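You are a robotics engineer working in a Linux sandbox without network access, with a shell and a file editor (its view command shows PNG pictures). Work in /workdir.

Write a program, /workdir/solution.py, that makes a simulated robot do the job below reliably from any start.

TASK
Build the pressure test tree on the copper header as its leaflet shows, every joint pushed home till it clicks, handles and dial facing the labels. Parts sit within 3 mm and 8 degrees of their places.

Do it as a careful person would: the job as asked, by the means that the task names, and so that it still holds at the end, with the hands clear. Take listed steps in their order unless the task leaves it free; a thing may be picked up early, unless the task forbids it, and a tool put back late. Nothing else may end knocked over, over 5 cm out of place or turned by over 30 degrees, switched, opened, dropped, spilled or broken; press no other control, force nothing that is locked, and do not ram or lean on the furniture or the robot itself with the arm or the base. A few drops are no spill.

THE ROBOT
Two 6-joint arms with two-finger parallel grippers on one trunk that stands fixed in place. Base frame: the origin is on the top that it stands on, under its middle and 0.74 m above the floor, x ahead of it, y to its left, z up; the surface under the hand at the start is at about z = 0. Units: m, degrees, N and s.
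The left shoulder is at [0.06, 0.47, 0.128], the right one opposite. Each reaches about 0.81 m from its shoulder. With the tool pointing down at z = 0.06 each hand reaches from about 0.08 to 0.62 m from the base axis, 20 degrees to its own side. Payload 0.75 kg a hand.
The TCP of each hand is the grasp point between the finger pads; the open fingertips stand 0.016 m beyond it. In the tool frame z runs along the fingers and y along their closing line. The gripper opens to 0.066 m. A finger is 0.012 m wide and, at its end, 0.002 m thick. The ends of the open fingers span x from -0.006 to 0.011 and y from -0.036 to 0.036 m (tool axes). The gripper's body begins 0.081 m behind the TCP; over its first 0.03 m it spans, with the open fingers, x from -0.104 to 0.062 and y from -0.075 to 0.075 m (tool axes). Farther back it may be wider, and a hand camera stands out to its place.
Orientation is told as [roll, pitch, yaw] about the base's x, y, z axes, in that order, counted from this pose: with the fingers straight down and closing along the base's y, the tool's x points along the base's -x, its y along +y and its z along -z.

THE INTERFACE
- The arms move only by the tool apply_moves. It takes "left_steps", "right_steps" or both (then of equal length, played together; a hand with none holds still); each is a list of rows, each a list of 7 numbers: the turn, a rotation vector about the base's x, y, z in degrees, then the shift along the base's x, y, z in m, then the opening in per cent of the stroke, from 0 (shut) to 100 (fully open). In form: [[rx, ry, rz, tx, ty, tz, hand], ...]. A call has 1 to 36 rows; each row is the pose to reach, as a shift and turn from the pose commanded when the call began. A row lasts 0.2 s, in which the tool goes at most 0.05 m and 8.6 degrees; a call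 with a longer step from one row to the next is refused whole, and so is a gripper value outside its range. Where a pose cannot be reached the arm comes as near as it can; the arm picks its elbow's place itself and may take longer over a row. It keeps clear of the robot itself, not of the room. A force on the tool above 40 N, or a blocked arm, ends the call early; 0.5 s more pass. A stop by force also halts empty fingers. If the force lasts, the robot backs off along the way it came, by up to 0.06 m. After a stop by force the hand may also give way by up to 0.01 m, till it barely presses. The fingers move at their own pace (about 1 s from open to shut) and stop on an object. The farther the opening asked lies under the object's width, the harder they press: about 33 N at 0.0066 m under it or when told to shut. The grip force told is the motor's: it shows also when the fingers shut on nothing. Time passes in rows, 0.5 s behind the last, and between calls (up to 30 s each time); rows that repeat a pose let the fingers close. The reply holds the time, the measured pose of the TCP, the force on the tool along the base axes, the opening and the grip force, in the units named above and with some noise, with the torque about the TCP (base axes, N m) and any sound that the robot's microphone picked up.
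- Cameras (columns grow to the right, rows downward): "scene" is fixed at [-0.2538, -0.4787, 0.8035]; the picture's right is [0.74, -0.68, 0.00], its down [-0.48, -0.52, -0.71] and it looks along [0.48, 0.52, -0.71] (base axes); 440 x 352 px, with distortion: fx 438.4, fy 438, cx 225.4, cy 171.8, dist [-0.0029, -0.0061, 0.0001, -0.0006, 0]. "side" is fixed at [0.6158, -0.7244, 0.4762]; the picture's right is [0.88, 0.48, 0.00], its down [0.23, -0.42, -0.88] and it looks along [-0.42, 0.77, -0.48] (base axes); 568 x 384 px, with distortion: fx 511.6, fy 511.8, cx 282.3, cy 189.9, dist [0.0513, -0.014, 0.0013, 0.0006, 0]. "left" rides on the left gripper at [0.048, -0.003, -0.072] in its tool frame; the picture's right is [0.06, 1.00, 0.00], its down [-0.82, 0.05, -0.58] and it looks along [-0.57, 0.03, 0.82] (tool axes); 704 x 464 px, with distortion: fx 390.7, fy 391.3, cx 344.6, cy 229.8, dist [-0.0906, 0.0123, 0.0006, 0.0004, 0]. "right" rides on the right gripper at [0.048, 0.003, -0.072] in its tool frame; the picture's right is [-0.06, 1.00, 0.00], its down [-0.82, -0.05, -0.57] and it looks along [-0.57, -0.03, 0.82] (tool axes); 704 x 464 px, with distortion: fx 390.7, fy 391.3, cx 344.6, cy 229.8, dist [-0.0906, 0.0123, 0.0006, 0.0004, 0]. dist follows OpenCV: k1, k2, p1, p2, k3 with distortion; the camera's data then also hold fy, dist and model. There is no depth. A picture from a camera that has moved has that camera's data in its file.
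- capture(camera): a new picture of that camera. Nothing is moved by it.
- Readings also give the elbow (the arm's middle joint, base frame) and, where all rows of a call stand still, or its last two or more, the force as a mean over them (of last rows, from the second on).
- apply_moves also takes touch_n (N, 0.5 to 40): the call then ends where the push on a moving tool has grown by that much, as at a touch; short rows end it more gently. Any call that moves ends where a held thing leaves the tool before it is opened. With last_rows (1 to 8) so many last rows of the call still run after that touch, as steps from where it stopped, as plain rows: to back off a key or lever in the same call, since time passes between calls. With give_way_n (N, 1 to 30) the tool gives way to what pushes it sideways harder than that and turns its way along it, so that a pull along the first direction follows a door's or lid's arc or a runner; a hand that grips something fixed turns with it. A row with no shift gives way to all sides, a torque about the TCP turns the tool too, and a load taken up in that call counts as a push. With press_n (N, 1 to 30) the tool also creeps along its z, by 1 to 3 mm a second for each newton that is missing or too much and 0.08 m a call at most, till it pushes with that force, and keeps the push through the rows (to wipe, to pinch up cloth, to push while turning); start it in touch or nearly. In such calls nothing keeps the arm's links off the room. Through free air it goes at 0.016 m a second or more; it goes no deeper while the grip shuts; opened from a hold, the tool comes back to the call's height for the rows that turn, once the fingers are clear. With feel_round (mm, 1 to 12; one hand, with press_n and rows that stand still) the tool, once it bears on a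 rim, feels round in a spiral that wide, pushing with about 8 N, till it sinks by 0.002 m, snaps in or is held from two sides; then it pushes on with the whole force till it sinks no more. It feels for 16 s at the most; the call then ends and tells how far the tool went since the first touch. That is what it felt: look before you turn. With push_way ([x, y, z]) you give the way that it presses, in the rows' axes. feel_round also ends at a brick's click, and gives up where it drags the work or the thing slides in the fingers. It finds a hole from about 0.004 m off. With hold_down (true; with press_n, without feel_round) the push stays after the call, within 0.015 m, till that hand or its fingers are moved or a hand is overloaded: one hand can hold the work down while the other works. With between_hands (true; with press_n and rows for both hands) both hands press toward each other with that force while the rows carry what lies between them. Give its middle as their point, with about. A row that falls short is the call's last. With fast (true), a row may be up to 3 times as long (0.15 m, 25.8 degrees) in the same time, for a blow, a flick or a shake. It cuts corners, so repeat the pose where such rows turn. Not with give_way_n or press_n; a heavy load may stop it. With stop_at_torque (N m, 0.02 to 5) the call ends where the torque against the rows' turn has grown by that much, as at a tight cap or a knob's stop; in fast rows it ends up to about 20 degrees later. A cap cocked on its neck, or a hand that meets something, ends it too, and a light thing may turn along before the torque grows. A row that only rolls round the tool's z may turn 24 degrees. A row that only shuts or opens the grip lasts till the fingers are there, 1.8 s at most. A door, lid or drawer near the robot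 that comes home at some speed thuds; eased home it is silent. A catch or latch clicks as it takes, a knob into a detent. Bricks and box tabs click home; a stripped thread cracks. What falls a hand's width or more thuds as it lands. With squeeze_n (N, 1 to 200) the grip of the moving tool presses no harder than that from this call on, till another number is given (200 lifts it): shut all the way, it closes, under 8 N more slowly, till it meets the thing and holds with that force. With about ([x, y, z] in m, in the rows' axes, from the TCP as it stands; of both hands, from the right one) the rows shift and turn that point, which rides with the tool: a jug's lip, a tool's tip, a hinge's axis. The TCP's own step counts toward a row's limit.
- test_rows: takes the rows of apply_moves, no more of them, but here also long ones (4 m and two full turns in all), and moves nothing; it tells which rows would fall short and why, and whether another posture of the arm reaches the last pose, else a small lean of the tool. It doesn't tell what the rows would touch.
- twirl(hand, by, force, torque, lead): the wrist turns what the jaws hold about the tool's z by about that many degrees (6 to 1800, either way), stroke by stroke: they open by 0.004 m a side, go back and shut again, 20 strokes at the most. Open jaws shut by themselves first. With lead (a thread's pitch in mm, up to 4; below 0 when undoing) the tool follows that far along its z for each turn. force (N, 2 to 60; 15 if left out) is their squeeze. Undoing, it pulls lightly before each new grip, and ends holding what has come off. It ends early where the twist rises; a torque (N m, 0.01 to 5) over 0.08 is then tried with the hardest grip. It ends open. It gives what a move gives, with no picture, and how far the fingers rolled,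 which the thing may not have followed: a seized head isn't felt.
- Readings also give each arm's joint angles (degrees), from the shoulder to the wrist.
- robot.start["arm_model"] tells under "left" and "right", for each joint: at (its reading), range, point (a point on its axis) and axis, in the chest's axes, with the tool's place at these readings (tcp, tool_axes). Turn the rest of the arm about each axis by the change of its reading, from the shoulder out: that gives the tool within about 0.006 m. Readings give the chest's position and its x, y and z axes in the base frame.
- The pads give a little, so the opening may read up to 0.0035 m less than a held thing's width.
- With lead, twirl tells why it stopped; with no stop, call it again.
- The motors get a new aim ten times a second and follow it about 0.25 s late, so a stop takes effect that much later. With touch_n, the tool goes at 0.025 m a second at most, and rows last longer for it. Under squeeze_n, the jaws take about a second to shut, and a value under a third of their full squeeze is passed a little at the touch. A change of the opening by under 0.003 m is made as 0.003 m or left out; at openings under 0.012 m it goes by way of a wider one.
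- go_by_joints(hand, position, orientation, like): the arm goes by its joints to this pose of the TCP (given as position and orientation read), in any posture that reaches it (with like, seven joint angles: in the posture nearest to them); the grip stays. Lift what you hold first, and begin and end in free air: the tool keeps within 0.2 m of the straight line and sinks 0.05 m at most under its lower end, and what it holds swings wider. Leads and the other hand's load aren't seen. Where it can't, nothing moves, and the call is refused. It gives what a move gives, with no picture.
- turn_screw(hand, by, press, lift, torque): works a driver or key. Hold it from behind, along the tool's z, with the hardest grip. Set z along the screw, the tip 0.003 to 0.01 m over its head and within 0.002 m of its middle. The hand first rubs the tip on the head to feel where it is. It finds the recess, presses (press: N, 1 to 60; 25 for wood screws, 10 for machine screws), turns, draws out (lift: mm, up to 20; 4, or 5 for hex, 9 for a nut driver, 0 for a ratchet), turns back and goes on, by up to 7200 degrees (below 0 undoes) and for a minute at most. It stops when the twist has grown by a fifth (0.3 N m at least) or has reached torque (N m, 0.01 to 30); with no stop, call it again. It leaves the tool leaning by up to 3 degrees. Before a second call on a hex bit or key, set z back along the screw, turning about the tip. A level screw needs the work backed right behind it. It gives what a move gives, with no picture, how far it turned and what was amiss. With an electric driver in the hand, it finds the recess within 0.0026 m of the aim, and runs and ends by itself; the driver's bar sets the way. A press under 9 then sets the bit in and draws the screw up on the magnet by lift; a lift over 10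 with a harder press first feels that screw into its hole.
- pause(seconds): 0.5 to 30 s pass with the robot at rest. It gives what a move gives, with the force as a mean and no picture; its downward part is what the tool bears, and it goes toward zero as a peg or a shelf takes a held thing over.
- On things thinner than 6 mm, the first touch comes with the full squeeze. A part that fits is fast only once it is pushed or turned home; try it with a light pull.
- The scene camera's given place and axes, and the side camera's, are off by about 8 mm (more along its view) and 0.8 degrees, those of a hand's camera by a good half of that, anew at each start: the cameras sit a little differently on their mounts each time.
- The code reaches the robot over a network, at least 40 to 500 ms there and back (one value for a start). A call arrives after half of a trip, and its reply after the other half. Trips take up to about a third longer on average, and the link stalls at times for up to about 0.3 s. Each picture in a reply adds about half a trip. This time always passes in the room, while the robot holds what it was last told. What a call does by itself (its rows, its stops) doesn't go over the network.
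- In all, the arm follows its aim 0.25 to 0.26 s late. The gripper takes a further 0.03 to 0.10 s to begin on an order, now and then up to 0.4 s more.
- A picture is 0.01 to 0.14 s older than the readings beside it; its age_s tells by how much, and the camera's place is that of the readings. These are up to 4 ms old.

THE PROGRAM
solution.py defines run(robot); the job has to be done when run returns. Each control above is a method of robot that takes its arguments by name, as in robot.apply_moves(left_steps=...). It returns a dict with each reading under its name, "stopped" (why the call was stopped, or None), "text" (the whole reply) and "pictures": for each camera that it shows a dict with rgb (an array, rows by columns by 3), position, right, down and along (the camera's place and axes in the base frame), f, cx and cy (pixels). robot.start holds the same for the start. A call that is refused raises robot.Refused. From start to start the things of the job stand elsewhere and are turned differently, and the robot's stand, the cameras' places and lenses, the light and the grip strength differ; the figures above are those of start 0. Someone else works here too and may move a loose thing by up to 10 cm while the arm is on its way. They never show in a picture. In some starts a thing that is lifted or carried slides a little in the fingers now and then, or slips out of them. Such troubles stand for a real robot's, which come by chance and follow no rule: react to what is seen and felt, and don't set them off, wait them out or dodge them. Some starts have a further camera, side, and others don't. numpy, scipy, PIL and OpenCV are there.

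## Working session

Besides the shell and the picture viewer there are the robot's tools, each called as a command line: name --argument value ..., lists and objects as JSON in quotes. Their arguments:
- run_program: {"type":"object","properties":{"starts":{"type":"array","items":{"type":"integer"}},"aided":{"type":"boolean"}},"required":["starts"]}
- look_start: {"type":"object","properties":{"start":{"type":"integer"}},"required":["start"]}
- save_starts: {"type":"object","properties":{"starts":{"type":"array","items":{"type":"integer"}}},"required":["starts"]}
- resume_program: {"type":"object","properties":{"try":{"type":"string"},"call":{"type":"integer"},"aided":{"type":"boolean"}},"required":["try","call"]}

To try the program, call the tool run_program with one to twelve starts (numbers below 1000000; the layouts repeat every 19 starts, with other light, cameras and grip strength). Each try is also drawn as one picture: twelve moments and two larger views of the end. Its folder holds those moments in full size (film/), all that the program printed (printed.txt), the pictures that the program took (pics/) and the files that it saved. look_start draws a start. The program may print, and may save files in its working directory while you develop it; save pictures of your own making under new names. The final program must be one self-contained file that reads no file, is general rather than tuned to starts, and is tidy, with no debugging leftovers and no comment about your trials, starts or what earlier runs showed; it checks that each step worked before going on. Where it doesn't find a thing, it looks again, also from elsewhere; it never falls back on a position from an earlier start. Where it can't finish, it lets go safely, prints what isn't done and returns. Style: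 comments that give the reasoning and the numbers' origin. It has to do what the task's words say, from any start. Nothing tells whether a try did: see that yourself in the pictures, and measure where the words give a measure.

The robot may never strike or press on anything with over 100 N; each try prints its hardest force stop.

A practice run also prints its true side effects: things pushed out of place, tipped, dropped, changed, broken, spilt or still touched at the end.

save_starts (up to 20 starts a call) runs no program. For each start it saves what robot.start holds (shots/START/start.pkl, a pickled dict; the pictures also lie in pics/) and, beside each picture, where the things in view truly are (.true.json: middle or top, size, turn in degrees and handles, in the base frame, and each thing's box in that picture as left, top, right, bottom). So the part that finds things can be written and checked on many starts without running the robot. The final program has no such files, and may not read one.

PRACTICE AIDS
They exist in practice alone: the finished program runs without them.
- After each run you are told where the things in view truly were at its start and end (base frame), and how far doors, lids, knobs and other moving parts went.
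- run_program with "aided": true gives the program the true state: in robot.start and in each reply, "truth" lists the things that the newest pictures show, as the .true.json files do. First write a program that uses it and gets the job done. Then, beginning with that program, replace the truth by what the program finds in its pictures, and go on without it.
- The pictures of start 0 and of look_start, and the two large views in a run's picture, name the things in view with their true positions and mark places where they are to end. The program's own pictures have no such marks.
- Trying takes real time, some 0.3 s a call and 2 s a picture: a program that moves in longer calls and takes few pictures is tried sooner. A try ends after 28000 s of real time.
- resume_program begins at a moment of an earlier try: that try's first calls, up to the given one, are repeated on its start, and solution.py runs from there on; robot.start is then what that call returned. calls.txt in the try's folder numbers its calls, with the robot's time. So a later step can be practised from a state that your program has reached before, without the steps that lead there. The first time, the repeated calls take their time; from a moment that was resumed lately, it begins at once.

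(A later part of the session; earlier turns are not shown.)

```bash
cd /workdir; cat dev/src/40_arm.py
```

```text
# ------------------------------------------------------------------------------------------------------------- arms

STROKE = 66 * MM
FINGERTIP = np.array([4, 0, 16]) * MM               # the middle of the shut fingers' end, in the tool's axes
STIFFNESS = np.array([45, 240, 180, 40, 55, 12])    # N m / rad of the joints, from the force read against deflection


class Stuck(Exception):
    """The job cannot go on."""


class Link:
    """The robot, its latest readings, and the sounds heard since they were last asked for."""

    def __init__(self, robot):
        self.robot, self.readings, self.sounds = robot, robot.start, ""

    def call(self, control, **arguments):
        self.readings = getattr(self.robot, control)(**arguments)
        self.sounds += f" {self.readings.get('heard') or ''}"
        return self.readings["stopped"]

    def clicked(self):
        sounds, self.sounds = self.sounds, ""
        return "snap" in sounds or "click" in sounds


def camera_pose(picture):
    pose = shift(*picture["position"])
    pose[:3, :3] = Rotation.from_matrix(np.transpose([picture[a] for a in ("right", "down", "along")])).as_matrix()
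    return pose


class Arm:
    """Joints are always told as they read. Tool poses are true ones: the calibrated offsets lie between the two."""

    def __init__(self, link, hand):
        self.link, self.hand = link, hand
        picture = link.readings["pictures"][hand]
        self.lens = Lens(picture)
        self.told_mount = self.mount = inv(self.read_pose) @ camera_pose(picture)
        self.offsets = np.zeros(6)
        self.asked_opening = self.opening

    def reading(self, name):
        return np.array(self.link.readings[f"{self.hand}_{name}"], dtype=float)

    @property
    def read_pose(self):
        pose = shift(*self.reading("position"))
        pose[:3, :3] = Rotation.from_euler("xyz", self.reading("orientation") * DEG).as_matrix()
        return pose @ FINGERS_DOWN

    @property
    def joints(self):
        return backward(self.hand, self.read_pose)

    @property
    def tool(self):
        return self.tool_at(self.joints)

    @property
    def opening(self):
        return float(self.reading("opening"))

    def tool_at(self, joints):
        return forward(self.hand, joints + self.offsets)[0]

    def joints_for(self, tool):
        return backward(self.hand, tool) - self.offsets

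    def look(self):
        picture = self.link.robot.capture(camera=self.hand)["pictures"][self.hand]
        return View(self, picture, backward(self.hand, camera_pose(picture) @ inv(self.told_mount)), self.opening)

    def play(self, steps, **options):
        """Plays turns and shifts as rows; tells why the call was stopped, if it was."""
        percent = float(np.clip(100 * self.asked_opening / STROKE, 0, 100))
        rows = [[*map(float, np.r_[step[:3] / DEG, step[3:]]), percent] for step in steps]
        return self.link.call("apply_moves", **{f"{self.hand}_steps": rows}, **options)

    def ramp(self, step, **options):
        """One straight step, in rows of 15 mm and 5 degrees at most, and a row in which the arm catches up."""
        n = min(2 + int(max(norm(step[:3]) / (5 * DEG), norm(step[3:]) / (15 * MM))), 35)
        return self.play(np.outer(np.r_[1:n + 1, n] / n, step), **options)

    def set_opening(self, opening):
        if opening != self.asked_opening or abs(self.opening - opening) > 3 * MM:
            self.asked_opening = opening
            self.play(np.zeros((1, 6)))

    def way_to(self, tool):
        """Steps are counted from the pose read, not the one commanded: the arm's sag then drops out."""
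        return travel(self.read_pose, forward(self.hand, self.joints_for(tool))[0])

    def follow(self, path, pace):
        """Runs along closely spaced joint values, in rows of at most pace (m) and 6 degrees."""
        poses = forward(self.hand, path)[0]
        steps = travel(poses[:-1], poses[1:])
        rows = np.r_[0, np.cumsum(np.max([norm(steps[:, :3], axis=1) / (6 * DEG), norm(steps[:, 3:], axis=1) / pace,
                                          abs(np.diff(path, axis=0)).max(1) / (9 * DEG)], 0))]
        marks = np.linspace(0, rows[-1], int(rows[-1]) + 2)
        poses = forward(self.hand, np.stack([np.interp(marks, rows, joint) for joint in path.T], 1))[0]
        for first in range(0, len(poses) - 1, 36):
            stopped = self.play(travel(poses[first], poses[first + 1:first + 37]))
            if stopped:
                return stopped
        return None

    def close_in(self, tool, way, stations):
        """Comes to a pose along a direction, by stops at these distances before it (mm), correcting at each.

        The shoulder has 1.3 degrees of friction play, so the tool is never sent back the way it came. Each move also
        scatters by about 1 mm, so only part of a small sideways error is taken out at a time.
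        """
        for distance in [*stations, 0, 0, 0, 0, 0]:
            step = self.way_to(shift(*(-distance * MM * way)) @ tool)
            ahead = step[3:] @ way
            step[3:] -= ahead * way
            if distance == 0 and ahead < 1.2 * MM:
                return None
            if norm(step[3:]) < 3 * MM:
                step *= 0.7
            step[3:] += max(ahead, 0) * way
            stopped = self.ramp(step)
            if stopped:
                return stopped
            if self.reading("wrist_force") @ way < -12:
                return "touch"
        return None

    def step_for(self, force, point):
        """The step of the command that lets the soft joints bear this force at a point without the tool moving."""
        joints = self.joints
        slopes = travel(forward(self.hand, joints)[0], forward(self.hand, joints + 1e-6 * np.eye(6))[0]) / 1e-6
        return -(slopes @ np.r_[np.cross(point - self.tool[:3, 3], force), force] / STIFFNESS) @ slopes


# ------------------------------------------------------------------------------------------------------- clearances

def box_points(xs, ys, zs, step=19):
    return np.c_[tuple(grid(*(np.linspace(*span, 2 + int(np.ptp(span) / step)) for span in (xs, ys, zs))))] * MM


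# The gripper's body in the tool's axes, from pictures that the other hand took: rails, motor, the two cameras with
# their struts. Wrist and arm are balls.
BODY = np.concatenate([box_points((-22, 22), (-75, 75), (-104, -68), 23), box_points((-38, 30), (-22, 22), (-135, -84), 35),
                       box_points((-106, -58), (-21, 21), (-137, -92), 27), box_points((40, 62), (-11, 11), (-94, -72), 23),
                       np.array([[-115, -21, -124], [-115, 21, -124]]) * MM])
WRIST_RADIUS = 38 * MM


def finger_points(opening):
    z = np.array([16, 11, 5, -2, -10, -20, -32, -45, -60])[:, None, None, None]
    depth = 16 - z
    x = -0.9 - 0.365 * depth + np.array([0, 0.5, 1])[:, None, None] * (9.9 + 0.563 * depth + 7 * (z < -40))
    y = opening / MM / 2 + np.concatenate([0.1 * depth, np.minimum(1.9 + 0.43 * depth, 29)], -2)
    return np.stack(np.broadcast_arrays(x, y * np.array([-1, 1]), z), -1).reshape(-1, 3) * MM


# Columns of a table of clearances, with the least that will do for a hand at work and what is ample. Fingers may
# nudge a loose part. The body keeps above all that may lie flat on the bench unseen.
TIPS_BENCH, TIPS_FIXED, TIPS_LOOSE, BODY_BENCH, BODY_THINGS, LOAD, SLACK = range(7)
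LEAST = np.array([2 * MM, 1 * MM, -4 * MM, 38 * MM, 9 * MM, 6 * MM, 3 * DEG])
AMPLE = np.array([5 * MM, 7 * MM, 5 * MM, 55 * MM, 30 * MM, 20 * MM, 16 * DEG])


def slack(joints):
    return np.minimum(joints - JOINT_RANGE[0], JOINT_RANGE[1] - joints).min(-1)


def clearances(arm, joints, opening, things, load=None):
    """For each row of joints, how far fingers, body and load (points in the tool's axes) keep from the things.

    things: shape, pose, whether it is loose, and a margin to keep from it.
    """
    tool, elbow = forward(arm.hand, joints + arm.offsets)
    wrist = tool[:, :3, 3] - HAND * tool[:, :3, Z]
    balls = [wrist + 0.04 * tool[:, :3, Z], *(wrist + share * (elbow - wrist) for share in (0, 0.15, 0.3, 0.5, 0.75, 1))]
    groups = [(carry(tool, finger_points(opening)), 0, TIPS_FIXED, TIPS_BENCH), (carry(tool, BODY), 0, BODY_THINGS, BODY_BENCH),
              (np.stack(balls, 1), WRIST_RADIUS, BODY_THINGS, BODY_BENCH)]
    if load is not None:
        groups.append((carry(tool, load), 0, LOAD, LOAD))
    table = np.ones((len(joints), len(LEAST)))
    table[:, SLACK] = slack(joints)
    for points, radius, column, bench in groups:
        table[:, bench] = np.minimum(table[:, bench], points[..., Z].min(1) - radius)
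        low, high = points.min(1) - radius, points.max(1) + radius
        for shape, pose, loose, margin in things:
            bounds = carry(pose, shape.bounds)
            near = np.flatnonzero(((low < bounds.max(0) + margin + 0.035) & (high > bounds.min(0) - margin - 0.035)).all(1))
            if len(near):
                local = (points[near].reshape(-1, 3) - pose[:3, 3]) @ pose[:3, :3]
                distance = shape.distance(local).reshape(len(near), -1).min(1) - radius - margin
                into = TIPS_LOOSE if loose and column == TIPS_FIXED else column
                table[near, into] = np.minimum(table[near, into], distance)
    return table


def strain(table):
    """0 where all clearances are ample, 1 more for each that is at its least, and infinite beyond that."""
    want = np.maximum(AMPLE - table, 0) / (AMPLE - LEAST)
    return np.where((want > 1).any(-1), np.inf, (want ** 2).sum(-1))


def find_path(arm, goal, things, load, random):
    """Closely spaced joint values from where the arm is to the goal, or None.

    The way is straight in the joints, or leads over stops at which the shoulder has lifted the arm, or over chance
    ones. It should widen its clearance from that of its two ends to 30 mm; failing that, keep what they have.
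    """
    start, lift = arm.joints, np.eye(6)[1] * DEG
    ways = [[start - a * lift, goal - b * lift] for a, b in sorted(product((0, 7, 15, 28), repeat=2), key=sum)]
    ways += [[start - 7 * lift, np.clip((start + goal) / 2 - 15 * lift + random.normal(0, 25 * DEG, 6), *JOINT_RANGE),
              goal - 7 * lift] for _ in range(40)]
    best, best_room = None, -4 * MM
    for way in ways:
        stops = [start, *way, goal]
        path = np.concatenate([np.linspace(a, b, 2 + int(abs(b - a).max() / (1.5 * DEG))) for a, b in zip(stops, stops[1:])])
        table = clearances(arm, path, arm.opening, things, load)
        table[:, BODY_BENCH] -= 25 * MM
        room = table[:, :SLACK].min(1)
        gone = np.r_[0, np.cumsum(norm(np.diff(arm.tool_at(path)[:, :3, 3], axis=0), axis=1))]
        if (room > np.minimum(np.minimum(room[0] + 0.2 * gone, room[-1] + 0.2 * (gone[-1] - gone)), 30 * MM) - 3 * MM).all():
            return path
        spare = room.min() - min(room[0], room[-1], 18 * MM)
        if spare > best_room:
            best, best_room = path, spare
    return best
```

```bash
cd /workdir; cat dev/src/50_calibrate.py dev/src/70_job.py; cat dev/devrun.py dev/rec.py dev/build.sh
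```

```text
# ------------------------------------------------------------------------------------------------------ calibration

def fit_in_camera(view, shape, guess, turns, shifts, reaches):
    """Fits a pose in the camera's own axes, behind the fingers; this does not lean on the arm's readings."""
    fingers = (view.fingers, inv(view.arm.mount))
    return fit_outline([view], shape, guess, trust(guess, turns, shifts), reaches=reaches,
                       staging=lambda pose: [(shape, pose), fingers])


def measure_mount(arm, views):
    """Finds the camera's true place on the hand from the fingers' outlines. It may be off by 14 mm, or 40 pixels."""
    fingers, guess = views[0].fingers, inv(arm.told_mount)
    pose, _, found, _ = fit_outline(views, fingers, guess, trust(guess, 0.3 * DEG, 5 * MM),
                                    reaches=(40, 30, 20, 12, 8, 5, 3, 3), staging=lambda pose: [(fingers, pose)])
    if found < 0.4:
        return False
    arm.seen_mount = arm.mount = inv(pose)
    return True


def patches(view, material):
    mask = cv2.morphologyEx((view.material_maps()[material] > 127).astype("u1"), cv2.MORPH_CLOSE, np.ones((5, 5), "u1"))
    _, _, stats, middles = cv2.connectedComponentsWithStats(mask)
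    return 2 * middles[1:][stats[1:, cv2.CC_STAT_AREA] >= 25]


def sight_header(view, expected=None):
    """Measures the header in a picture, starting from its expected pose or from a red and a blue label."""
    guesses, to_camera = [], inv(view.camera)
    if expected is not None:
        guesses.append((to_camera @ expected, 2 * DEG, 8 * MM, (10, 8, 5, 3, 3)))
    elif len(patches(view, RED)) and len(patches(view, BLUE)):
        labels = (view.on_level(patches(view, colour), LABEL_MIDDLE[1] * MM) for colour in (RED, BLUE))
        for red, blue in product(*labels):
            if abs(norm(red - blue) - SOCKET_SPACING * MM) < 20 * MM:
                pose = (shift(*(red + blue)[:2] / 2) @ turn(Z, np.arctan2(*(red - blue)[1::-1]) - np.pi / 2)
                        @ shift(-LABEL_MIDDLE[0] * MM, -SOCKET_SPACING / 2 * MM))
                guesses.append((to_camera @ pose, 3.5 * DEG, 15 * MM, (16, 12, 10, 8, 5, 3, 3)))
    view.header, most = None, 200                   # outline points that must be found
    for guess in guesses:
        pose, known, found, length = fit_in_camera(view, HEADER, *guess)
        if found > 0.5 and found * length > most:
            view.header, most = (pose, known), found * length


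def calibrate(arms, views):
    """Finds each arm's joint offsets and camera mount, and the one level header that all pictures show.

    Constant offsets explain the pose error to 0.3 mm. Gives the header's pose and the views that agree with it.
    """
    views = [view for view in views if view.header]
    seen = np.array([view.header[0] for view in views])
    floor = np.diag([0.06 * DEG] * 3 + [0.2 * MM] * 3) ** 2
    whiten = np.array([np.linalg.cholesky(inv(inv(view.header[1] + np.eye(6)) + floor)).T for view in views])
    joints = np.array([view.joints for view in views])
    own = [np.array([view.arm is arm for view in views]) for arm in arms]

    def misses(x):
        cameras, beliefs = np.zeros_like(seen), []
        for arm, mine, (offsets, twist) in zip(arms, own, x[3:].reshape(-1, 2, 6)):
            arm.offsets, arm.mount = offsets, nudge(arm.seen_mount, twist)
            cameras[mine] = arm.tool_at(joints[mine]) @ arm.mount
            beliefs += [offsets / (2.5 * DEG), gap(inv(arm.seen_mount), inv(arm.mount)) / np.repeat([0.25 * DEG, 0.5 * MM], 3)]
        header = shift(*x[:2]) @ turn(Z, x[2])
        return np.r_[(whiten @ gap(seen, inv(cameras) @ header)[..., None]).ravel(), np.concatenate(beliefs)]

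    rough = np.array([view.camera for view in views]) @ seen
    x = np.r_[np.median(rough[:, :2, 3], 0), np.angle((rough[:, X, X] + 1j * rough[:, Y, X]).sum()),
              np.concatenate([np.r_[arm.offsets, np.zeros(6)] for arm in arms])]
    x = least_squares(misses, x, x_scale=0.01, loss="soft_l1", max_nfev=40).x
    agree = norm(misses(x)[:6 * len(views)].reshape(-1, 6), axis=1) < 10
    return shift(*x[:2]) @ turn(Z, x[2]), [view for view, good in zip(views, agree) if good]


# ---------------------------------------------------------------------------------------------------------- the job

def slab(height):
    return Shape(100).box((-200, 800), (-900, 900), (-10, height), WOOD)


# Until things are found, the hands keep over all that can stand on the bench (pipes: 72 mm), and before a leaflet
# that is taken to run along the whole far side of the bench, from 0.4 m on.
UNSEEN_PARTS = slab(85)
UNSEEN_LEAFLET = Shape(100).hull([(400 + x, y, z) for x, z in ((0, 0), LEAFLET_TOP, (400, 0), (400, LEAFLET_TOP[1]))
                                  for y in (-900, 900)], WHITE)
BENCH = np.c_[tuple(grid(np.arange(0.05, 0.56, 0.02), np.arange(-0.5, 0.51, 0.02), [0.015]))]


class Job:
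    def __init__(self, robot):
        self.link = Link(robot)
        self.arms = [Arm(self.link, hand) for hand in HANDS]
        self.parts = parts_in_order()
        self.fixtures = {"trunk": (TRUNK, np.eye(4)), "leaflet": (UNSEEN_LEAFLET, np.eye(4)),
                         "unseen": (UNSEEN_PARTS, np.eye(4))}
        self.doubt = 30 * MM                        # how far from its reading a hand may be, till it is calibrated
        self.header = None
        self.random = np.random.default_rng(0)

    def obstacles(self, *but):
        things = [(shape, pose, False, 10 * MM if name in ("leaflet", "trunk") else 0)
                  for name, (shape, pose) in self.fixtures.items() if name not in but]
        things += [(part.shape, part.pose, not part.seated, 0) for part in self.parts
                   if part.pose is not None and part not in but]
        return [(shape, pose, loose, margin + self.doubt) for shape, pose, loose, margin in things]

    # ---- getting about

    def parking(self, arm):
        """Straight before its own shoulder, where the other arm never comes."""
        return arm.joints_for(shift(0.27, SHOULDER[arm.hand][Y, 3], 0.26) @ FINGERS_DOWN)

    def park(self, arm):
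        if abs(arm.joints - self.parking(arm)).max() > 8 * DEG:
            self.move(arm, self.parking(arm))

    def move(self, arm, goal, load=None, but=()):
        """Takes the arm through free air to these joints; tells whether it got there."""
        path = find_path(arm, goal, self.obstacles(*but), load, self.random)
        if path is None or arm.follow(path, 30 * MM if load is None else 20 * MM):
            return False
        return abs(arm.joints - goal).max() < 6 * DEG

    def go(self, arm, goal, **options):
        self.park(self.arms[self.arms[0] is arm])
        return self.move(arm, goal, **options)

    # ---- looking

    def viewpoints(self, arm, points, distances, most_lean):
        """Chance postures in which the arm's camera looks at some of the points, and which of them each one sees."""
        n, draw = 3000, self.random.uniform
        tool = pointing(draw(-np.pi, np.pi, n), draw(0, most_lean, n)) @ turn(Z, draw(-np.pi, np.pi, n))
        # The fingers leave the upper part of the picture free, so the aim is a little above its middle.
        aimed = carry(tool @ arm.mount, [[0, -0.15, 1]] * draw(*distances, (n, 1, 1)))[:, 0]
        joints = arm.joints_for(shift(*(self.random.choice(points, n) - aimed).T) @ tool)
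        joints = joints[slack(joints) > 8 * DEG][:500]
        table = clearances(arm, joints, STROKE, self.obstacles())
        joints = joints[(table[:, :SLACK].min(1) > 20 * MM)
                        & (abs(arm.tool_at(joints)[:, Y, 3] - SHOULDER[arm.hand][Y, 3]) < 0.65)]
        camera = arm.tool_at(joints) @ arm.mount
        seen = carry(inv(camera), points)
        pixels = arm.lens.project(seen)
        index = np.clip(pixels, 0, arm.lens.size - 1).astype(int) // 2
        sees = (arm.lens.shows(pixels, 25) & ~arm.blind[index[..., 1], index[..., 0]]
                & (norm(seen, axis=-1) < 1.2 * distances[1]))
        return joints, sees, (camera[:, None, Z, 3] - points[:, Z]) / norm(seen, axis=-1)

    def tour(self, stops):
        """Takes a picture at each of the (arm, joints), the nearest next."""
        views = []
        for arm in self.arms:
            left = [joints for owner, joints in stops if owner is arm]
            while left:
                joints = left.pop(int(np.argmin(abs(left - arm.joints).max(1))))
                if self.go(arm, joints):
                    arm.set_opening(STROKE)
                    views.append(arm.look())
        return views

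    def survey(self, points, distances=(0.24, 0.33), most=18):
        """Pictures that together show each of the points twice, from at least 45 degrees above."""
        options = [(arm, joints, sees & (steep > 0.7)) for arm in self.arms
                   for joints, sees, steep in zip(*self.viewpoints(arm, points, distances, 45 * DEG))]
        sights, wanted, stops = np.array([option[2] for option in options]), np.full(len(points), 2), []
        while options and len(stops) < most and (sights @ wanted).max() > 0.02 * len(points):
            best = (sights @ wanted).argmax()
            stops.append(options[best][:2])
            wanted = np.maximum(wanted - sights[best], 0)
            sights[best] = False
        return self.tour(stops)

    def header_views(self, arm, header, count):
        """Pictures of the header from postures that differ as much as may be, so that every joint's offset shows."""
        marks = carry(header, np.c_[tuple(grid([-48, 0], [-85, -42, 0, 42, 85], [35]))] * MM)
        joints, sees, steep = self.viewpoints(arm, marks, (0.19, 0.3), 90 * DEG)
        joints = joints[(sees.mean(1) >= 0.8) & (steep.min(1) > 0.4)]
        chosen = list(joints[:1])
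        while 0 < len(chosen) < count:
            chosen.append(joints[norm((joints[:, None] - chosen) * [2, 2, 2, 1, 1.5, 0.5], axis=2).min(1).argmax()])
        return self.tour([(arm, posture) for posture in chosen])

    def calibrate(self):
        """Surveys the bench, finds the header and calibrates both arms on it. Gives all the pictures."""
        for arm in self.arms:
            arm.set_opening(STROKE)
            arm.blind = cv2.dilate(arm.look().hidden([]).astype("u1"), np.ones((15, 15), "u1")) > 0
        views = []
        for _ in range(3):
            views += self.survey(BENCH)
            if all(measure_mount(arm, [view for view in views if view.arm is arm][-6:]) for arm in self.arms):
                for view in views:
                    sight_header(view)
                if any(view.header for view in views):
                    break
        else:
            raise Stuck("the header was not found")
        for _ in range(3):
            header, good = calibrate(self.arms, views)
            short = [arm for arm in self.arms if sum(view.arm is arm for view in good) < 11]
            if not short:
                break
            for arm in short:
                fresh = self.header_views(arm, header, 10)
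                for view in fresh:
                    sight_header(view)
                views += fresh
            header, _ = calibrate(self.arms, views)
            for view in views:
                sight_header(view, header)
        self.header, good = calibrate(self.arms, views)
        if min(sum(view.arm is arm for view in good) for arm in self.arms) < 6:
            raise Stuck("the arms could not be calibrated")
        self.fixtures["header"], self.doubt = (HEADER, self.header), 0
        return views


"dev helpers: logging wrapper and replay"
import sys,pickle,time,numpy as np
from rec import Rec,load
import tree
from tree import *
np.set_printoptions(precision=2,suppress=True,linewidth=170)
def short(n): return n.replace(' push-fit','').replace(' riser','').replace('hammer ','').replace('test gauge','gauge').replace('air fill ','').replace('pressure test tree ','')
def dump(job,views,name='state.pkl'):
    pickle.dump(dict(arms=[(a.offsets,a.mount,a.seen_mount,a.told_mount) for a in job.arms],header=job.header,fixtures={k:v[1] for k,v in job.fixtures.items()},parts=[(p.pose,p.seated,p.home) for p in job.parts],n=len(views)),open(name,'wb'))
class Still:
    def __init__(s,start): s.start=start
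def restore(job,run):
    st=pickle.load(open(f'/workdir/runs/{run}/state.pkl','rb'))
    for a,v in zip(job.arms,st['arms']): a.offsets,a.mount,a.seen_mount,a.told_mount=v
    job.header=st['header'];job.fixtures['header']=(HEADER,job.header);job.doubt=0
    return st
def offline(run,limit=None):
    L=load('/workdir/runs/'+run);job=Job(Still(L[0][2]));st=restore(job,run);views=[];last=L[0][2]
    for n,k,r in L[1:]:
        if 'left_position' in r: last=r
        if n=='capture' and k['camera'] in HANDS and len(views)<(limit or st['n']+2):
            a=job.arms[HANDS.index(k['camera'])];p=r['pictures'][a.hand]
            views.append(View(a,p,backward(a.hand,camera_pose(p)@inv(a.told_mount)),last[a.hand+'_opening']));views[-1].rgb=p['rgb']
    return job,views[2:],{short(t['name']):t for t in L[0][2].get('truth',[])}
def draw(view,things,ks=None,S=1,im=None):
    import cv2
    im=cv2.resize(view.rgb[:,:,::-1].copy(),None,fx=S,fy=S,interpolation=cv2.INTER_CUBIC) if im is None else im
    for k in range(len(things)) if ks is None else ks:
        P,uv,n,m=view.outline(view.staged([things[k]]+things[:k]+things[k+1:]))
        if not len(P): continue
        off,sc=view.edge_offsets(uv,n,m,3)
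        for u,o,c in zip(uv,off,sc): cv2.circle(im,tuple(np.round(((u+.5)*S-.5)*16).astype(int)),12,(0,255,0) if c>0 and abs(o)<1.5 else (255,0,255),-1,cv2.LINE_AA,4)
    return im
import pickle,numpy as np
class Rec:
    "dev wrapper: logs every reply"
    def __init__(s,robot):
        s._r=robot;s.start=robot.start;s.Refused=robot.Refused;s.log=[('start',{},robot.start)];s.f=open('log.pkl','wb');s._w(s.log[0])
    def _w(s,e): pickle.dump(e,s.f);s.f.flush()
    def __getattr__(s,n):
        def f(**k):
            r=getattr(s._r,n)(**k);s._w((n,k,r));return r
        return f
def load(p):
    out=[]
    with open(p+'/log.pkl','rb') as f:
        while True:
            try: out.append(pickle.load(f))
            except EOFError: return out
#!/bin/sh
cd /workdir/dev && cat src/*.py > tree.py && python -m py_compile tree.py
```

```bash
cd /workdir; cat dev/det.py dev/mot.py; ls shots/0 shots/0/pics; cat shots/0/pics/000_scene.true.json | head -c 3000
```

```text
from cal import *
PARTS=['red pipe','blue pipe','white pipe','red valve','blue valve','white valve','arrestor','gauge','nipple']
SHAPES={n:build(n) for n in PARTS}
def rests(n):
    k=n.split()[-1];lie=lambda r,roll,L,dip=0:T(ry(np.radians(dip))@AX@rz(np.radians(roll)),(0,0,r))@T(p=(0,0,-L))
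    if k=='pipe': return [lie(.008,0,.036),T()]
    if k=='valve': return [lie(.015,a,.035) for a in(-72,-50,-25,0,25,50,72)]
    if k=='arrestor': return [lie(.013,0,.06)]
    if k=='gauge': return [lie(.011,a,.066) for a in(0,180)]
    return [lie(.011,0,.037,-6)]
def probes(sh,M):
    g=np.mgrid[-80:81:2,-40:41:2].reshape(2,-1).T*MM;eye=np.array([0,0,.5]);d=np.c_[g,0*g[:,0]]-eye;d/=np.linalg.norm(d,axis=1,keepdims=True)
    t,m=sh.cast(inv(M)[:3,:3]@eye+inv(M)[:3,3],d@M[:3,:3]);out=[];img=m.reshape(81,41);hit=np.isfinite(t)
    P=eye+d*np.where(hit,t,.485)[:,None]
    pick=lambda k,n:P[k][np.linspace(0,k.sum()-1,n).astype(int)]
    for k in set(m[hit])-{TAN,BORE}:
        core=cv2.erode((img==k).astype('u1'),np.array([[0,1,0],[1,1,1],[0,1,0]],'u1')).ravel()>0
        if core.sum()>=2: out.append((k,pick(core,min(16,core.sum())),core.sum()))
    out.sort(key=lambda o:-o[2]*(o[0]!=WHITE))
    if M[2,2]>.9: out=[(sh.lathes[0][2][0],np.outer(np.linspace(.045,.025,6).tolist()+np.linspace(.05,.066,5).tolist(),[0,0,1]),11)]
    dist=cv2.distanceTransform((img<0).astype('u1'),cv2.DIST_L2,3).ravel()
    return out,pick((dist>2)&(dist<3.5),24)
PROBES={n:[(M,*probes(SHAPES[n],M)) for M in rests(n)] for n in PARTS}
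def maps(pic,things):
    if not hasattr(pic,'Q'):
        Q=pic.post(pic.rgb[::2,::2]).astype('f4')
        g=np.mgrid[0:pic.H:4,0:pic.W:4][::-1].reshape(2,-1).T;t,m,w=cast(things,pic.rays(g))
        hid=cv2.resize((~np.isin(m,(WOOD,PINE,TAN))).reshape(pic.H//4,pic.W//4).astype('u1'),Q.shape[1::-1],interpolation=cv2.INTER_NEAREST)
        Q[cv2.dilate(hid,np.ones((3,3),'u1'))>0]=0;Q[[0,-1]]=0;Q[:,[0,-1]]=0
        pic.Q=np.ascontiguousarray(Q.transpose(2,0,1))
    return pic.Q
def guesses(pic,C,n,things,top=3):
    Q=maps(pic,things);out=[];Ci=inv(C);yaws=np.array([rz(a) for a in np.radians(np.arange(0,180 if n[-5:] in('valve',' pipe') else 360,12))])
    for M,groups,ring in PROBES[n]:
        key,pts,_=groups[0];c=pts[np.linalg.norm(pts-pts.mean(0),axis=1).argmin()]
        v,u=np.nonzero(cv2.blur(Q[key],(3,3))>.5)
        if not len(u): continue
        S=onplane(pic,C,np.c_[u,v]*2.,c[2]);S=S[(np.linalg.norm(S-C[:3,3],axis=1)<.5)&(S[:,0]<.6)]
        S=S[np.unique(np.round(S[:,:2]/.004).astype(int)@[1000,1],return_index=True)[1]]
        if not len(S): continue
        si,yi=(a.ravel() for a in np.mgrid[:len(S),:len(yaws)]);Sc=(S@Ci[:3,:3].T+Ci[:3,3]).astype('f4')
        def look(m,P):
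            off=((P-c)@(Ci[:3,:3]@yaws).transpose(0,2,1)).astype('f4')
            uv=np.clip((pic.proj(Sc[si][:,None]+off[yi])/2+.5).astype(int),0,[pic.W//2-1,pic.H//2-1])
            return Q[m][uv[...,1],uv[...,0]].mean(1)
        sc=np.ones(len(si))
        for m,P,_ in groups[::-1]:
            s=look(m,P);k=s>.25;sc=(sc*s**(1/len(groups)))[k];si=si[k];yi=yi[k]
        if not len(sc): continue
        sc=sc*(1-look(key,ring))**2
        for j in np.argsort(-sc)[:40]: out.append((sc[j],T(yaws[yi[j]],S[si[j]]-yaws[yi[j]]@c)@M))
    out.sort(key=lambda o:-o[0]);keep=[]
    for s,M in out:
        if s>.3 and len(keep)<top and all(np.linalg.norm((M-K)[:3]@[0,0,.035,1])>.015 or abs(M[:3,2]@K[:3,2])<.8 for _,K in keep): keep.append((s,M))
    return keep
def agree(pic,things,k):
    sh,M=things[k];P,_=sh.edges(inv(M)[:3,3]);uv=pic.proj(P@M[:3,:3].T+M[:3,3]);lo,hi=uv.min(0),uv.max(0);st=max(1,np.sqrt(np.prod(hi-lo)/1500))
    g=np.mgrid[lo[0]:hi[0]:st,lo[1]:hi[1]:st].reshape(2,-1).T;d=pic.rays(g);full=np.isfinite(cast([things[k]],d)[0])
    t,m,w=cast(things,d);ok=(w==k)&(g>0).all(1)&(g<[pic.W-1,pic.H-1]).all(1)
    if ok.sum()<20: return 0,0
    po=pic.post(pic.at(g[ok][None])[0]);m=m[ok]
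    s=[po[m==j,j].mean() for j in set(m)-{TAN,BORE} if (m==j).sum()>=6]
    return (np.exp(np.mean(np.log(np.array(s)+1e-3))) if s else 0),ok.sum()/full.sum()
def prior(M,rot,pos,at=.035):
    "information in the part's frame from sds about/along world axes at its middle"
    A=np.zeros((6,6));A[:3,:3]=A[3:,3:]=M[:3,:3];A[3:,:3]=M[:3,:3]@np.cross(np.eye(3),[0,0,at]).T
    return A.T@np.diag(1/np.r_[rot,pos]**2)@A
def detect(v,n,fixed):
    pic=v['pic'];C=v['S'];th=[(s,inv(C)@M) for s,M in fixed]+[v['F']];out=[]
    for s,M in guesses(pic,C,n,th):
        Z,L,q,N=fit(pic,[(SHAPES[n],inv(C)@M)]+th,0,prior(M,[.15,.15,.2],[.006,.006,.005]),(10,7,5,3,3))
        a,vis=agree(pic,[(SHAPES[n],Z)]+th,0);out.append((q*a,q,a,vis,s,C@Z))
    return sorted(out,key=lambda o:-o[0])
CEN={'pipe':(0,0,36),'valve':(-6.5,0,35),'arrestor':(0,0,49),'gauge':(0,0,46),'nipple':(0,0,34.5)}
def centre(n,M): return M[:3]@np.r_[np.array(CEN[n.split()[-1]])*MM,1]
def short(n): return n.replace(' push-fit','').replace(' riser','').replace('hammer ','').replace('test gauge','gauge').replace('air fill ','')
def loadcal(run,run2=None):
    import pickle
    V,N,FM,x,H=pickle.load(open(run+'/cal.pkl','rb'))
    if run2:
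        V=views(run2)
        for v in V:
            h=v['h'];q0=q_of(v['r'],h);v['q']=min(ik(h,v['C']@inv(N[h])) or [q0],key=lambda k:np.abs(k-q0).sum());v['g']=grav(h,v['q']);v['S']=camera(v,x,N,[1,1,1,1])
    for v in V: v['pic']=Pic(v['p']);v['F']=(build('fingers',op=v['r'][v['h']+'_opening']*1000),FM[v['h']])
    return V,H
from det import *
import pickle
from rec import Rec
def deg(M): return np.degrees(np.linalg.norm(Rot.from_matrix(M[:3,:3]).as_rotvec()))
def delta(A,B): return np.r_[Rot.from_matrix(B[:3,:3]@A[:3,:3].T).as_rotvec(degrees=True),B[:3,3]-A[:3,3]]
def show(d): return np.r_[d[:3],d[3:]*1000].round(1)
class Bot:
    def __init__(s,robot,run):
        s.robot=Rec(robot);s.r=robot.start;s.op={h:(100 if s.r[h+'_opening']>.064 else s.r[h+'_opening']/.00066 if s.r[h+'_grip_force']<5 else 0) for h in SH}
        _,s.N,s.FM,s.x,s.H=pickle.load(open('/workdir/runs/'+run+'/cal.pkl','rb'));s.verbose=False
    def A(s,h): return s.x[3:].reshape(2,4,6)[int(h=='right')]
    def off(s,h,q): a=s.A(h);g=grav(h,q);return a[0]+a[2]*g+a[3]*np.tanh(g/.03)
    def q(s,h):
        q0=q_of(s.r,h);return min(ik(h,pose_of(s.r,h)) or [q0],key=lambda k:np.abs(k-q0).sum())
    def pose(s,h): q=s.q(h);return fk(h,q+s.off(h,q))[0]
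    def aim(s,h,M,q0=None):
        q0=s.q(h) if q0 is None else q0
        q=min(ik(h,M),key=lambda k:np.abs(k-q0).sum());q=q-s.off(h,q-s.off(h,q));return fk(h,q)[0],q
    def call(s,n,**k):
        r=getattr(s.robot,n)(**k);s.r=r
        if s.verbose or r['stopped']: print('  >',' | '.join(l for l in r['text'].split('\n') if not l.startswith(('left_','right_','chest','truth')))[:700])
        return r
    def rows(s,h,D,op=None,**k):
        if op is not None: s.op[h]=op
        return s.call('apply_moves',**{h+'_steps':[[float(v) for v in d]+[float(s.op[h])] for d in D]},**k)
    def line(s,h,M,step=.02,op=None,hold=0,**k):
        d=delta(pose_of(s.r,h),s.aim(h,M)[0]);n=int(max(np.linalg.norm(d[:3])/6,np.linalg.norm(d[3:])/step))+1
        return s.rows(h,[d*(i+1)/n for i in range(n)]+[d]*hold,op,**k)
    def shift(s,h,v,n=1,hold=0,**k): return s.rows(h,[np.r_[0,0,0,v]*(i+1)/n for i in range(n)]+[np.r_[0,0,0,v]]*hold,**k)
    def settle(s,h,M,n=5,tol=.0005,gain=1,say=False):
        for i in range(n):
            d=delta(pose_of(s.r,h),s.aim(h,M)[0])
            if say: print('   settle',show(d))
            if np.linalg.norm(d[3:])<tol and np.linalg.norm(d[:3])<.4: break
            s.rows(h,[d*gain,d*gain])
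        return show(delta(s.pose(h),M))
    def go(s,h,M):
        P,q=s.aim(h,M,np.array([0,0,1.5,0,1.5,0]));return s.call('go_by_joints',hand=h,position=[float(v) for v in P[:3,3]],orientation=[float(v) for v in ori_of(P)],like=like(q))
    def grip(s,h,op,**k): s.rows(h,[np.zeros(6)],op,**k);return s.r[h+'_opening']*1000,s.r[h+'_grip_force']
    def look(s,h):
        r=s.robot.capture(camera=h);p=r['pictures'][h];s.truth={short(t['name']):t for t in r.get('truth',[])}
        if h not in SH: return
        q=s.q(h);return dict(h=h,pic=Pic(p),S=nudge(fk(h,q+s.off(h,q))[0]@s.N[h],s.A(h)[1]),F=(build('fingers',op=s.r[h+'_opening']*1000),s.FM[h]))
    def say(s,h,tag,M=None):
        P=s.pose(h);print(tag,(P[:3,3]*1000).round(1) if M is None else show(delta(M,P)),'F',s.r[h+'_wrist_force'],'op',round(s.r[h+'_opening']*1000,1),s.r[h+'_grip_force'],'t',s.r['time_s'])
    def tr(s,n,cam='side'):
        s.look(cam);t=s.truth.get(n);print('   truth',n,t and (t['centre'],t['yaw'],t['tilt']))
def up(M,z): return T(p=(0,0,z))@M
def inhand(b,h,n,I,rot=.06,pos=.003):
    v=b.look(h);P=b.pose(h)@I;Z,L,q,N=fit(v['pic'],[(SHAPES[n],inv(v['S'])@P),v['F']],0,prior(P,[rot]*3,[pos]*3,.04),(16,12,8,5,3,3));I2=inv(b.pose(h))@v['S']@Z
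    print('   in hand',show(delta(I,I2)),round(q,2),N);return I2
def locate(b,h,n,P,rot=(.1,.1,.15),pos=(.006,.006,.003)):
    v=b.look(h);Z,L,q,N=fit(v['pic'],[(SHAPES[n],inv(v['S'])@P),v['F']],0,prior(P,rot,pos));P2=v['S']@Z;print('   located',n,show(delta(P,P2)),round(q,2),N);return P2
def descend(b,h,M,zs,gain=.7):
    for z in zs:
        d=delta(pose_of(b.r,h),b.aim(h,up(M,z))[0]);d[:5]*=gain if np.linalg.norm(d[:3])<3 and np.linalg.norm(d[3:5])<.006 else 1;n=int(max(np.linalg.norm(d[:3])/6,np.linalg.norm(d[3:])/.02))+2;b.rows(h,[d*(i+1)/n for i in range(n)]+[d])
    return show(delta(M,b.pose(h)))
def Jac(h,q):
    M=fk(h,q)[0];return np.array([(lambda d:np.r_[np.radians(d[:3]),d[3:]])(delta(M,fk(h,q+1e-6*e)[0]))/1e-6 for e in np.eye(6)]).T
KJ=np.array([45,240,180,40,55,12.])
def press(b,h,at,top=37,step=3,lat=.6):
    P0=b.pose(h);tot=np.zeros(6);want=0;out=[]
    for i in range(22):
        F=np.array(b.r[h+'_wrist_force']);dF=np.r_[-lat*F[:2],step];J=Jac(h,b.q(h));arm=at-b.pose(h)[:3,3]
        x=-J@(J.T@np.r_[np.cross(arm,dF),dF]/KJ);d=np.r_[np.degrees(x[:3]),x[3:]];tot+=d
        b.rows(h,[d/2,d,d]);out.append(b.r[h+'_wrist_force']+[b.r.get('heard') or ''])
        if b.r.get('heard') or b.r['stopped'] or b.r[h+'_wrist_force'][2]>top: break
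    print('   press',out[::3],out[-2:],len(out),'moved',show(delta(P0,b.pose(h))),'cmd',show(tot))
    if not b.r['stopped']: b.rows(h,[-tot*(i+1)/4 for i in range(4)])
def seat(b,h,Tg):
    print('   hover',descend(b,h,Tg,[.015,.01,.006,.003]))
    b.rows(h,[np.zeros(6)]*3,press_n=6,feel_round=5,push_way=[0,0,-1]);print('   ',[l for l in b.r['text'].split('\n') if 'tool went' in l or 'heard' in l]);b.say(h,'   felt',Tg)
shots/0:
pics
start.pkl

shots/0/pics:
000_left.json
000_left.png
000_left.true.json
000_right.json
000_right.png
000_right.true.json
000_scene.json
000_scene.png
000_scene.true.json
000_side.json
000_side.png
000_side.true.json
{"time_s": 0.0, "things": [{"name": "red riser pipe", "centre": [0.29, -0.192, 0.036], "size": [0.016, 0.016, 0.072], "yaw": -90.0, "tilt": 0, "foot_top_z": [0.0, 0.072], "box": [322, 219, 332, 240]}, {"name": "red push-fit valve", "centre": [0.185, 0.131, 0.017], "size": [0.042, 0.043, 0.07], "yaw": 128.0, "tilt": 90, "foot_top_z": [-0.009, 0.043], "box": [186, 169, 206, 197]}, {"name": "hammer arrestor", "centre": [0.436, -0.226, 0.013], "size": [0.026, 0.026, 0.098], "yaw": -33.0, "tilt": 91, "foot_top_z": [-0.005, 0.031], "box": [365, 195, 387, 231]}, {"name": "blue riser pipe", "centre": [0.22, -0.192, 0.036], "size": [0.016, 0.016, 0.072], "yaw": -90.0, "tilt": 0, "foot_top_z": [0.0, 0.072], "box": [300, 237, 311, 258]}, {"name": "blue push-fit valve", "centre": [0.146, 0.156, 0.017], "size": [0.042, 0.043, 0.07], "yaw": 13.0, "tilt": 90, "foot_top_z": [-0.009, 0.043], "box": [161, 173, 190, 197]}, {"name": "test gauge", "centre": [0.09, -0.117, 0.011], "size": [0.052, 0.022, 0.092], "yaw": 146.0, "tilt": 90, "foot_top_z": [0.0, 0.022], "box": [222, 249, 246, 291]}, {"name": "white riser pipe", "centre": [0.36, -0.192, 0.036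], "size": [0.016, 0.016, 0.072], "yaw": -90.0, "tilt": 0, "foot_top_z": [0.0, 0.072], "box": [341, 202, 353, 223]}, {"name": "white push-fit valve", "centre": [0.124, -0.061, 0.021], "size": [0.042, 0.043, 0.07], "yaw": -158.0, "tilt": 90, "foot_top_z": [-0.009, 0.05], "box": [213, 231, 247, 252]}, {"name": "air fill nipple", "centre": [0.394, -0.055, 0.011], "size": [0.025, 0.022, 0.069], "yaw": 58.0, "tilt": 84, "foot_top_z": [-0.003, 0.025], "box": [294, 177, 322, 188]}, {"name": "pressure test tree leaflet", "centre": [0.566, 0.058, 0.133], "size": [0.42, 0.193, 0.265], "yaw": -88.0, "tilt": 0, "foot_top_z": [0.0, 0.265], "box": [240, 14, 416, 190]}, {"name": "shower trim plate", "centre": [0.285, -0.48, 0.017], "size": [0.17, 0.17, 0.033], "yaw": -90.0, "tilt": 0, "foot_top_z": [0.0, 0.033], "box": [395, 299, 428, 350]}, {"name": "shower lever", "centre": [0.43, -0.488, 0.018], "size": [0.04, 0.105, 0.036], "yaw": 180.0, "tilt": 0, "foot_top_z": [0.0, 0.036]}]}
```

View /workdir/start0/pics/000_scene.png

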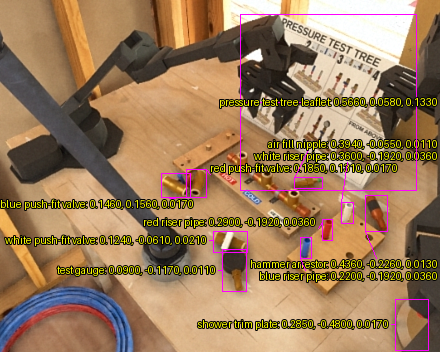

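```bash
cd /workdir; ls runs/016_start8 runs/016_start8/pics | head -80; cat tmp/mont.py; df -h /workdir; du -sh runs
```

```text
runs/016_start8:
calls.txt
film
film.png
log.pkl
pics
printed.txt
solution.py
state.pkl

runs/016_start8/pics:
000_left.json
000_left.png
000_right.json
000_right.png
000_scene.json
000_scene.png
000_side.json
000_side.png
001_left.json
001_left.png
002_right.json
002_right.png
006_left.json
006_left.png
008_left.json
008_left.png
010_left.json
010_left.png
013_left.json
013_left.png
016_left.json
016_left.png
018_left.json
018_left.png
021_left.json
021_left.png
024_left.json
024_left.png
027_right.json
027_right.png
030_right.json
030_right.png
032_right.json
032_right.png
035_right.json
035_right.png
037_right.json
037_right.png
041_right.json
041_right.png
044_right.json
044_right.png
046_right.json
046_right.png
050_right.json
050_right.png
054_left.json
054_left.png
057_left.json
057_left.png
060_left.json
060_left.png
062_left.json
062_left.png
065_left.json
065_left.png
067_left.json
067_left.png
070_left.json
070_left.png
074_left.json
074_left.png
076_left.json
076_left.png
078_left.json
078_left.png
083_right.json
083_right.png
085_right.json
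import cv2,numpy as np,sys,os
def mont(files,cols,scale=1.0,labels=None):
    ims=[]
    for i,f in enumerate(files):
        im=cv2.imread(f) if isinstance(f,str) else f
        if im is None: continue
        im=cv2.resize(im,None,fx=scale,fy=scale,interpolation=cv2.INTER_CUBIC if scale>1 else cv2.INTER_AREA)
        lab=labels[i] if labels else (f[-30:] if isinstance(f,str) else str(i))
        cv2.putText(im,lab,(3,14),0,0.5,(0,0,0),3);cv2.putText(im,lab,(3,14),0,0.5,(255,255,255),1)
        ims.append(im)
    h=max(i.shape[0] for i in ims);w=max(i.shape[1] for i in ims)
    rows=(len(ims)+cols-1)//cols
    M=np.zeros((rows*h,cols*w,3),np.uint8)
    for k,im in enumerate(ims): M[(k//cols)*h:(k//cols)*h+im.shape[0],(k%cols)*w:(k%cols)*w+im.shape[1]]=im
    return M
if __name__=='__main__':
    cv2.imwrite(sys.argv[1],mont(sys.argv[4:],int(sys.argv[2]),float(sys.argv[3])))
Filesystem      Size  Used Avail Use% Mounted on
/dev/vda        252G  2.9G   79G   4% /
1.4G	runs
```

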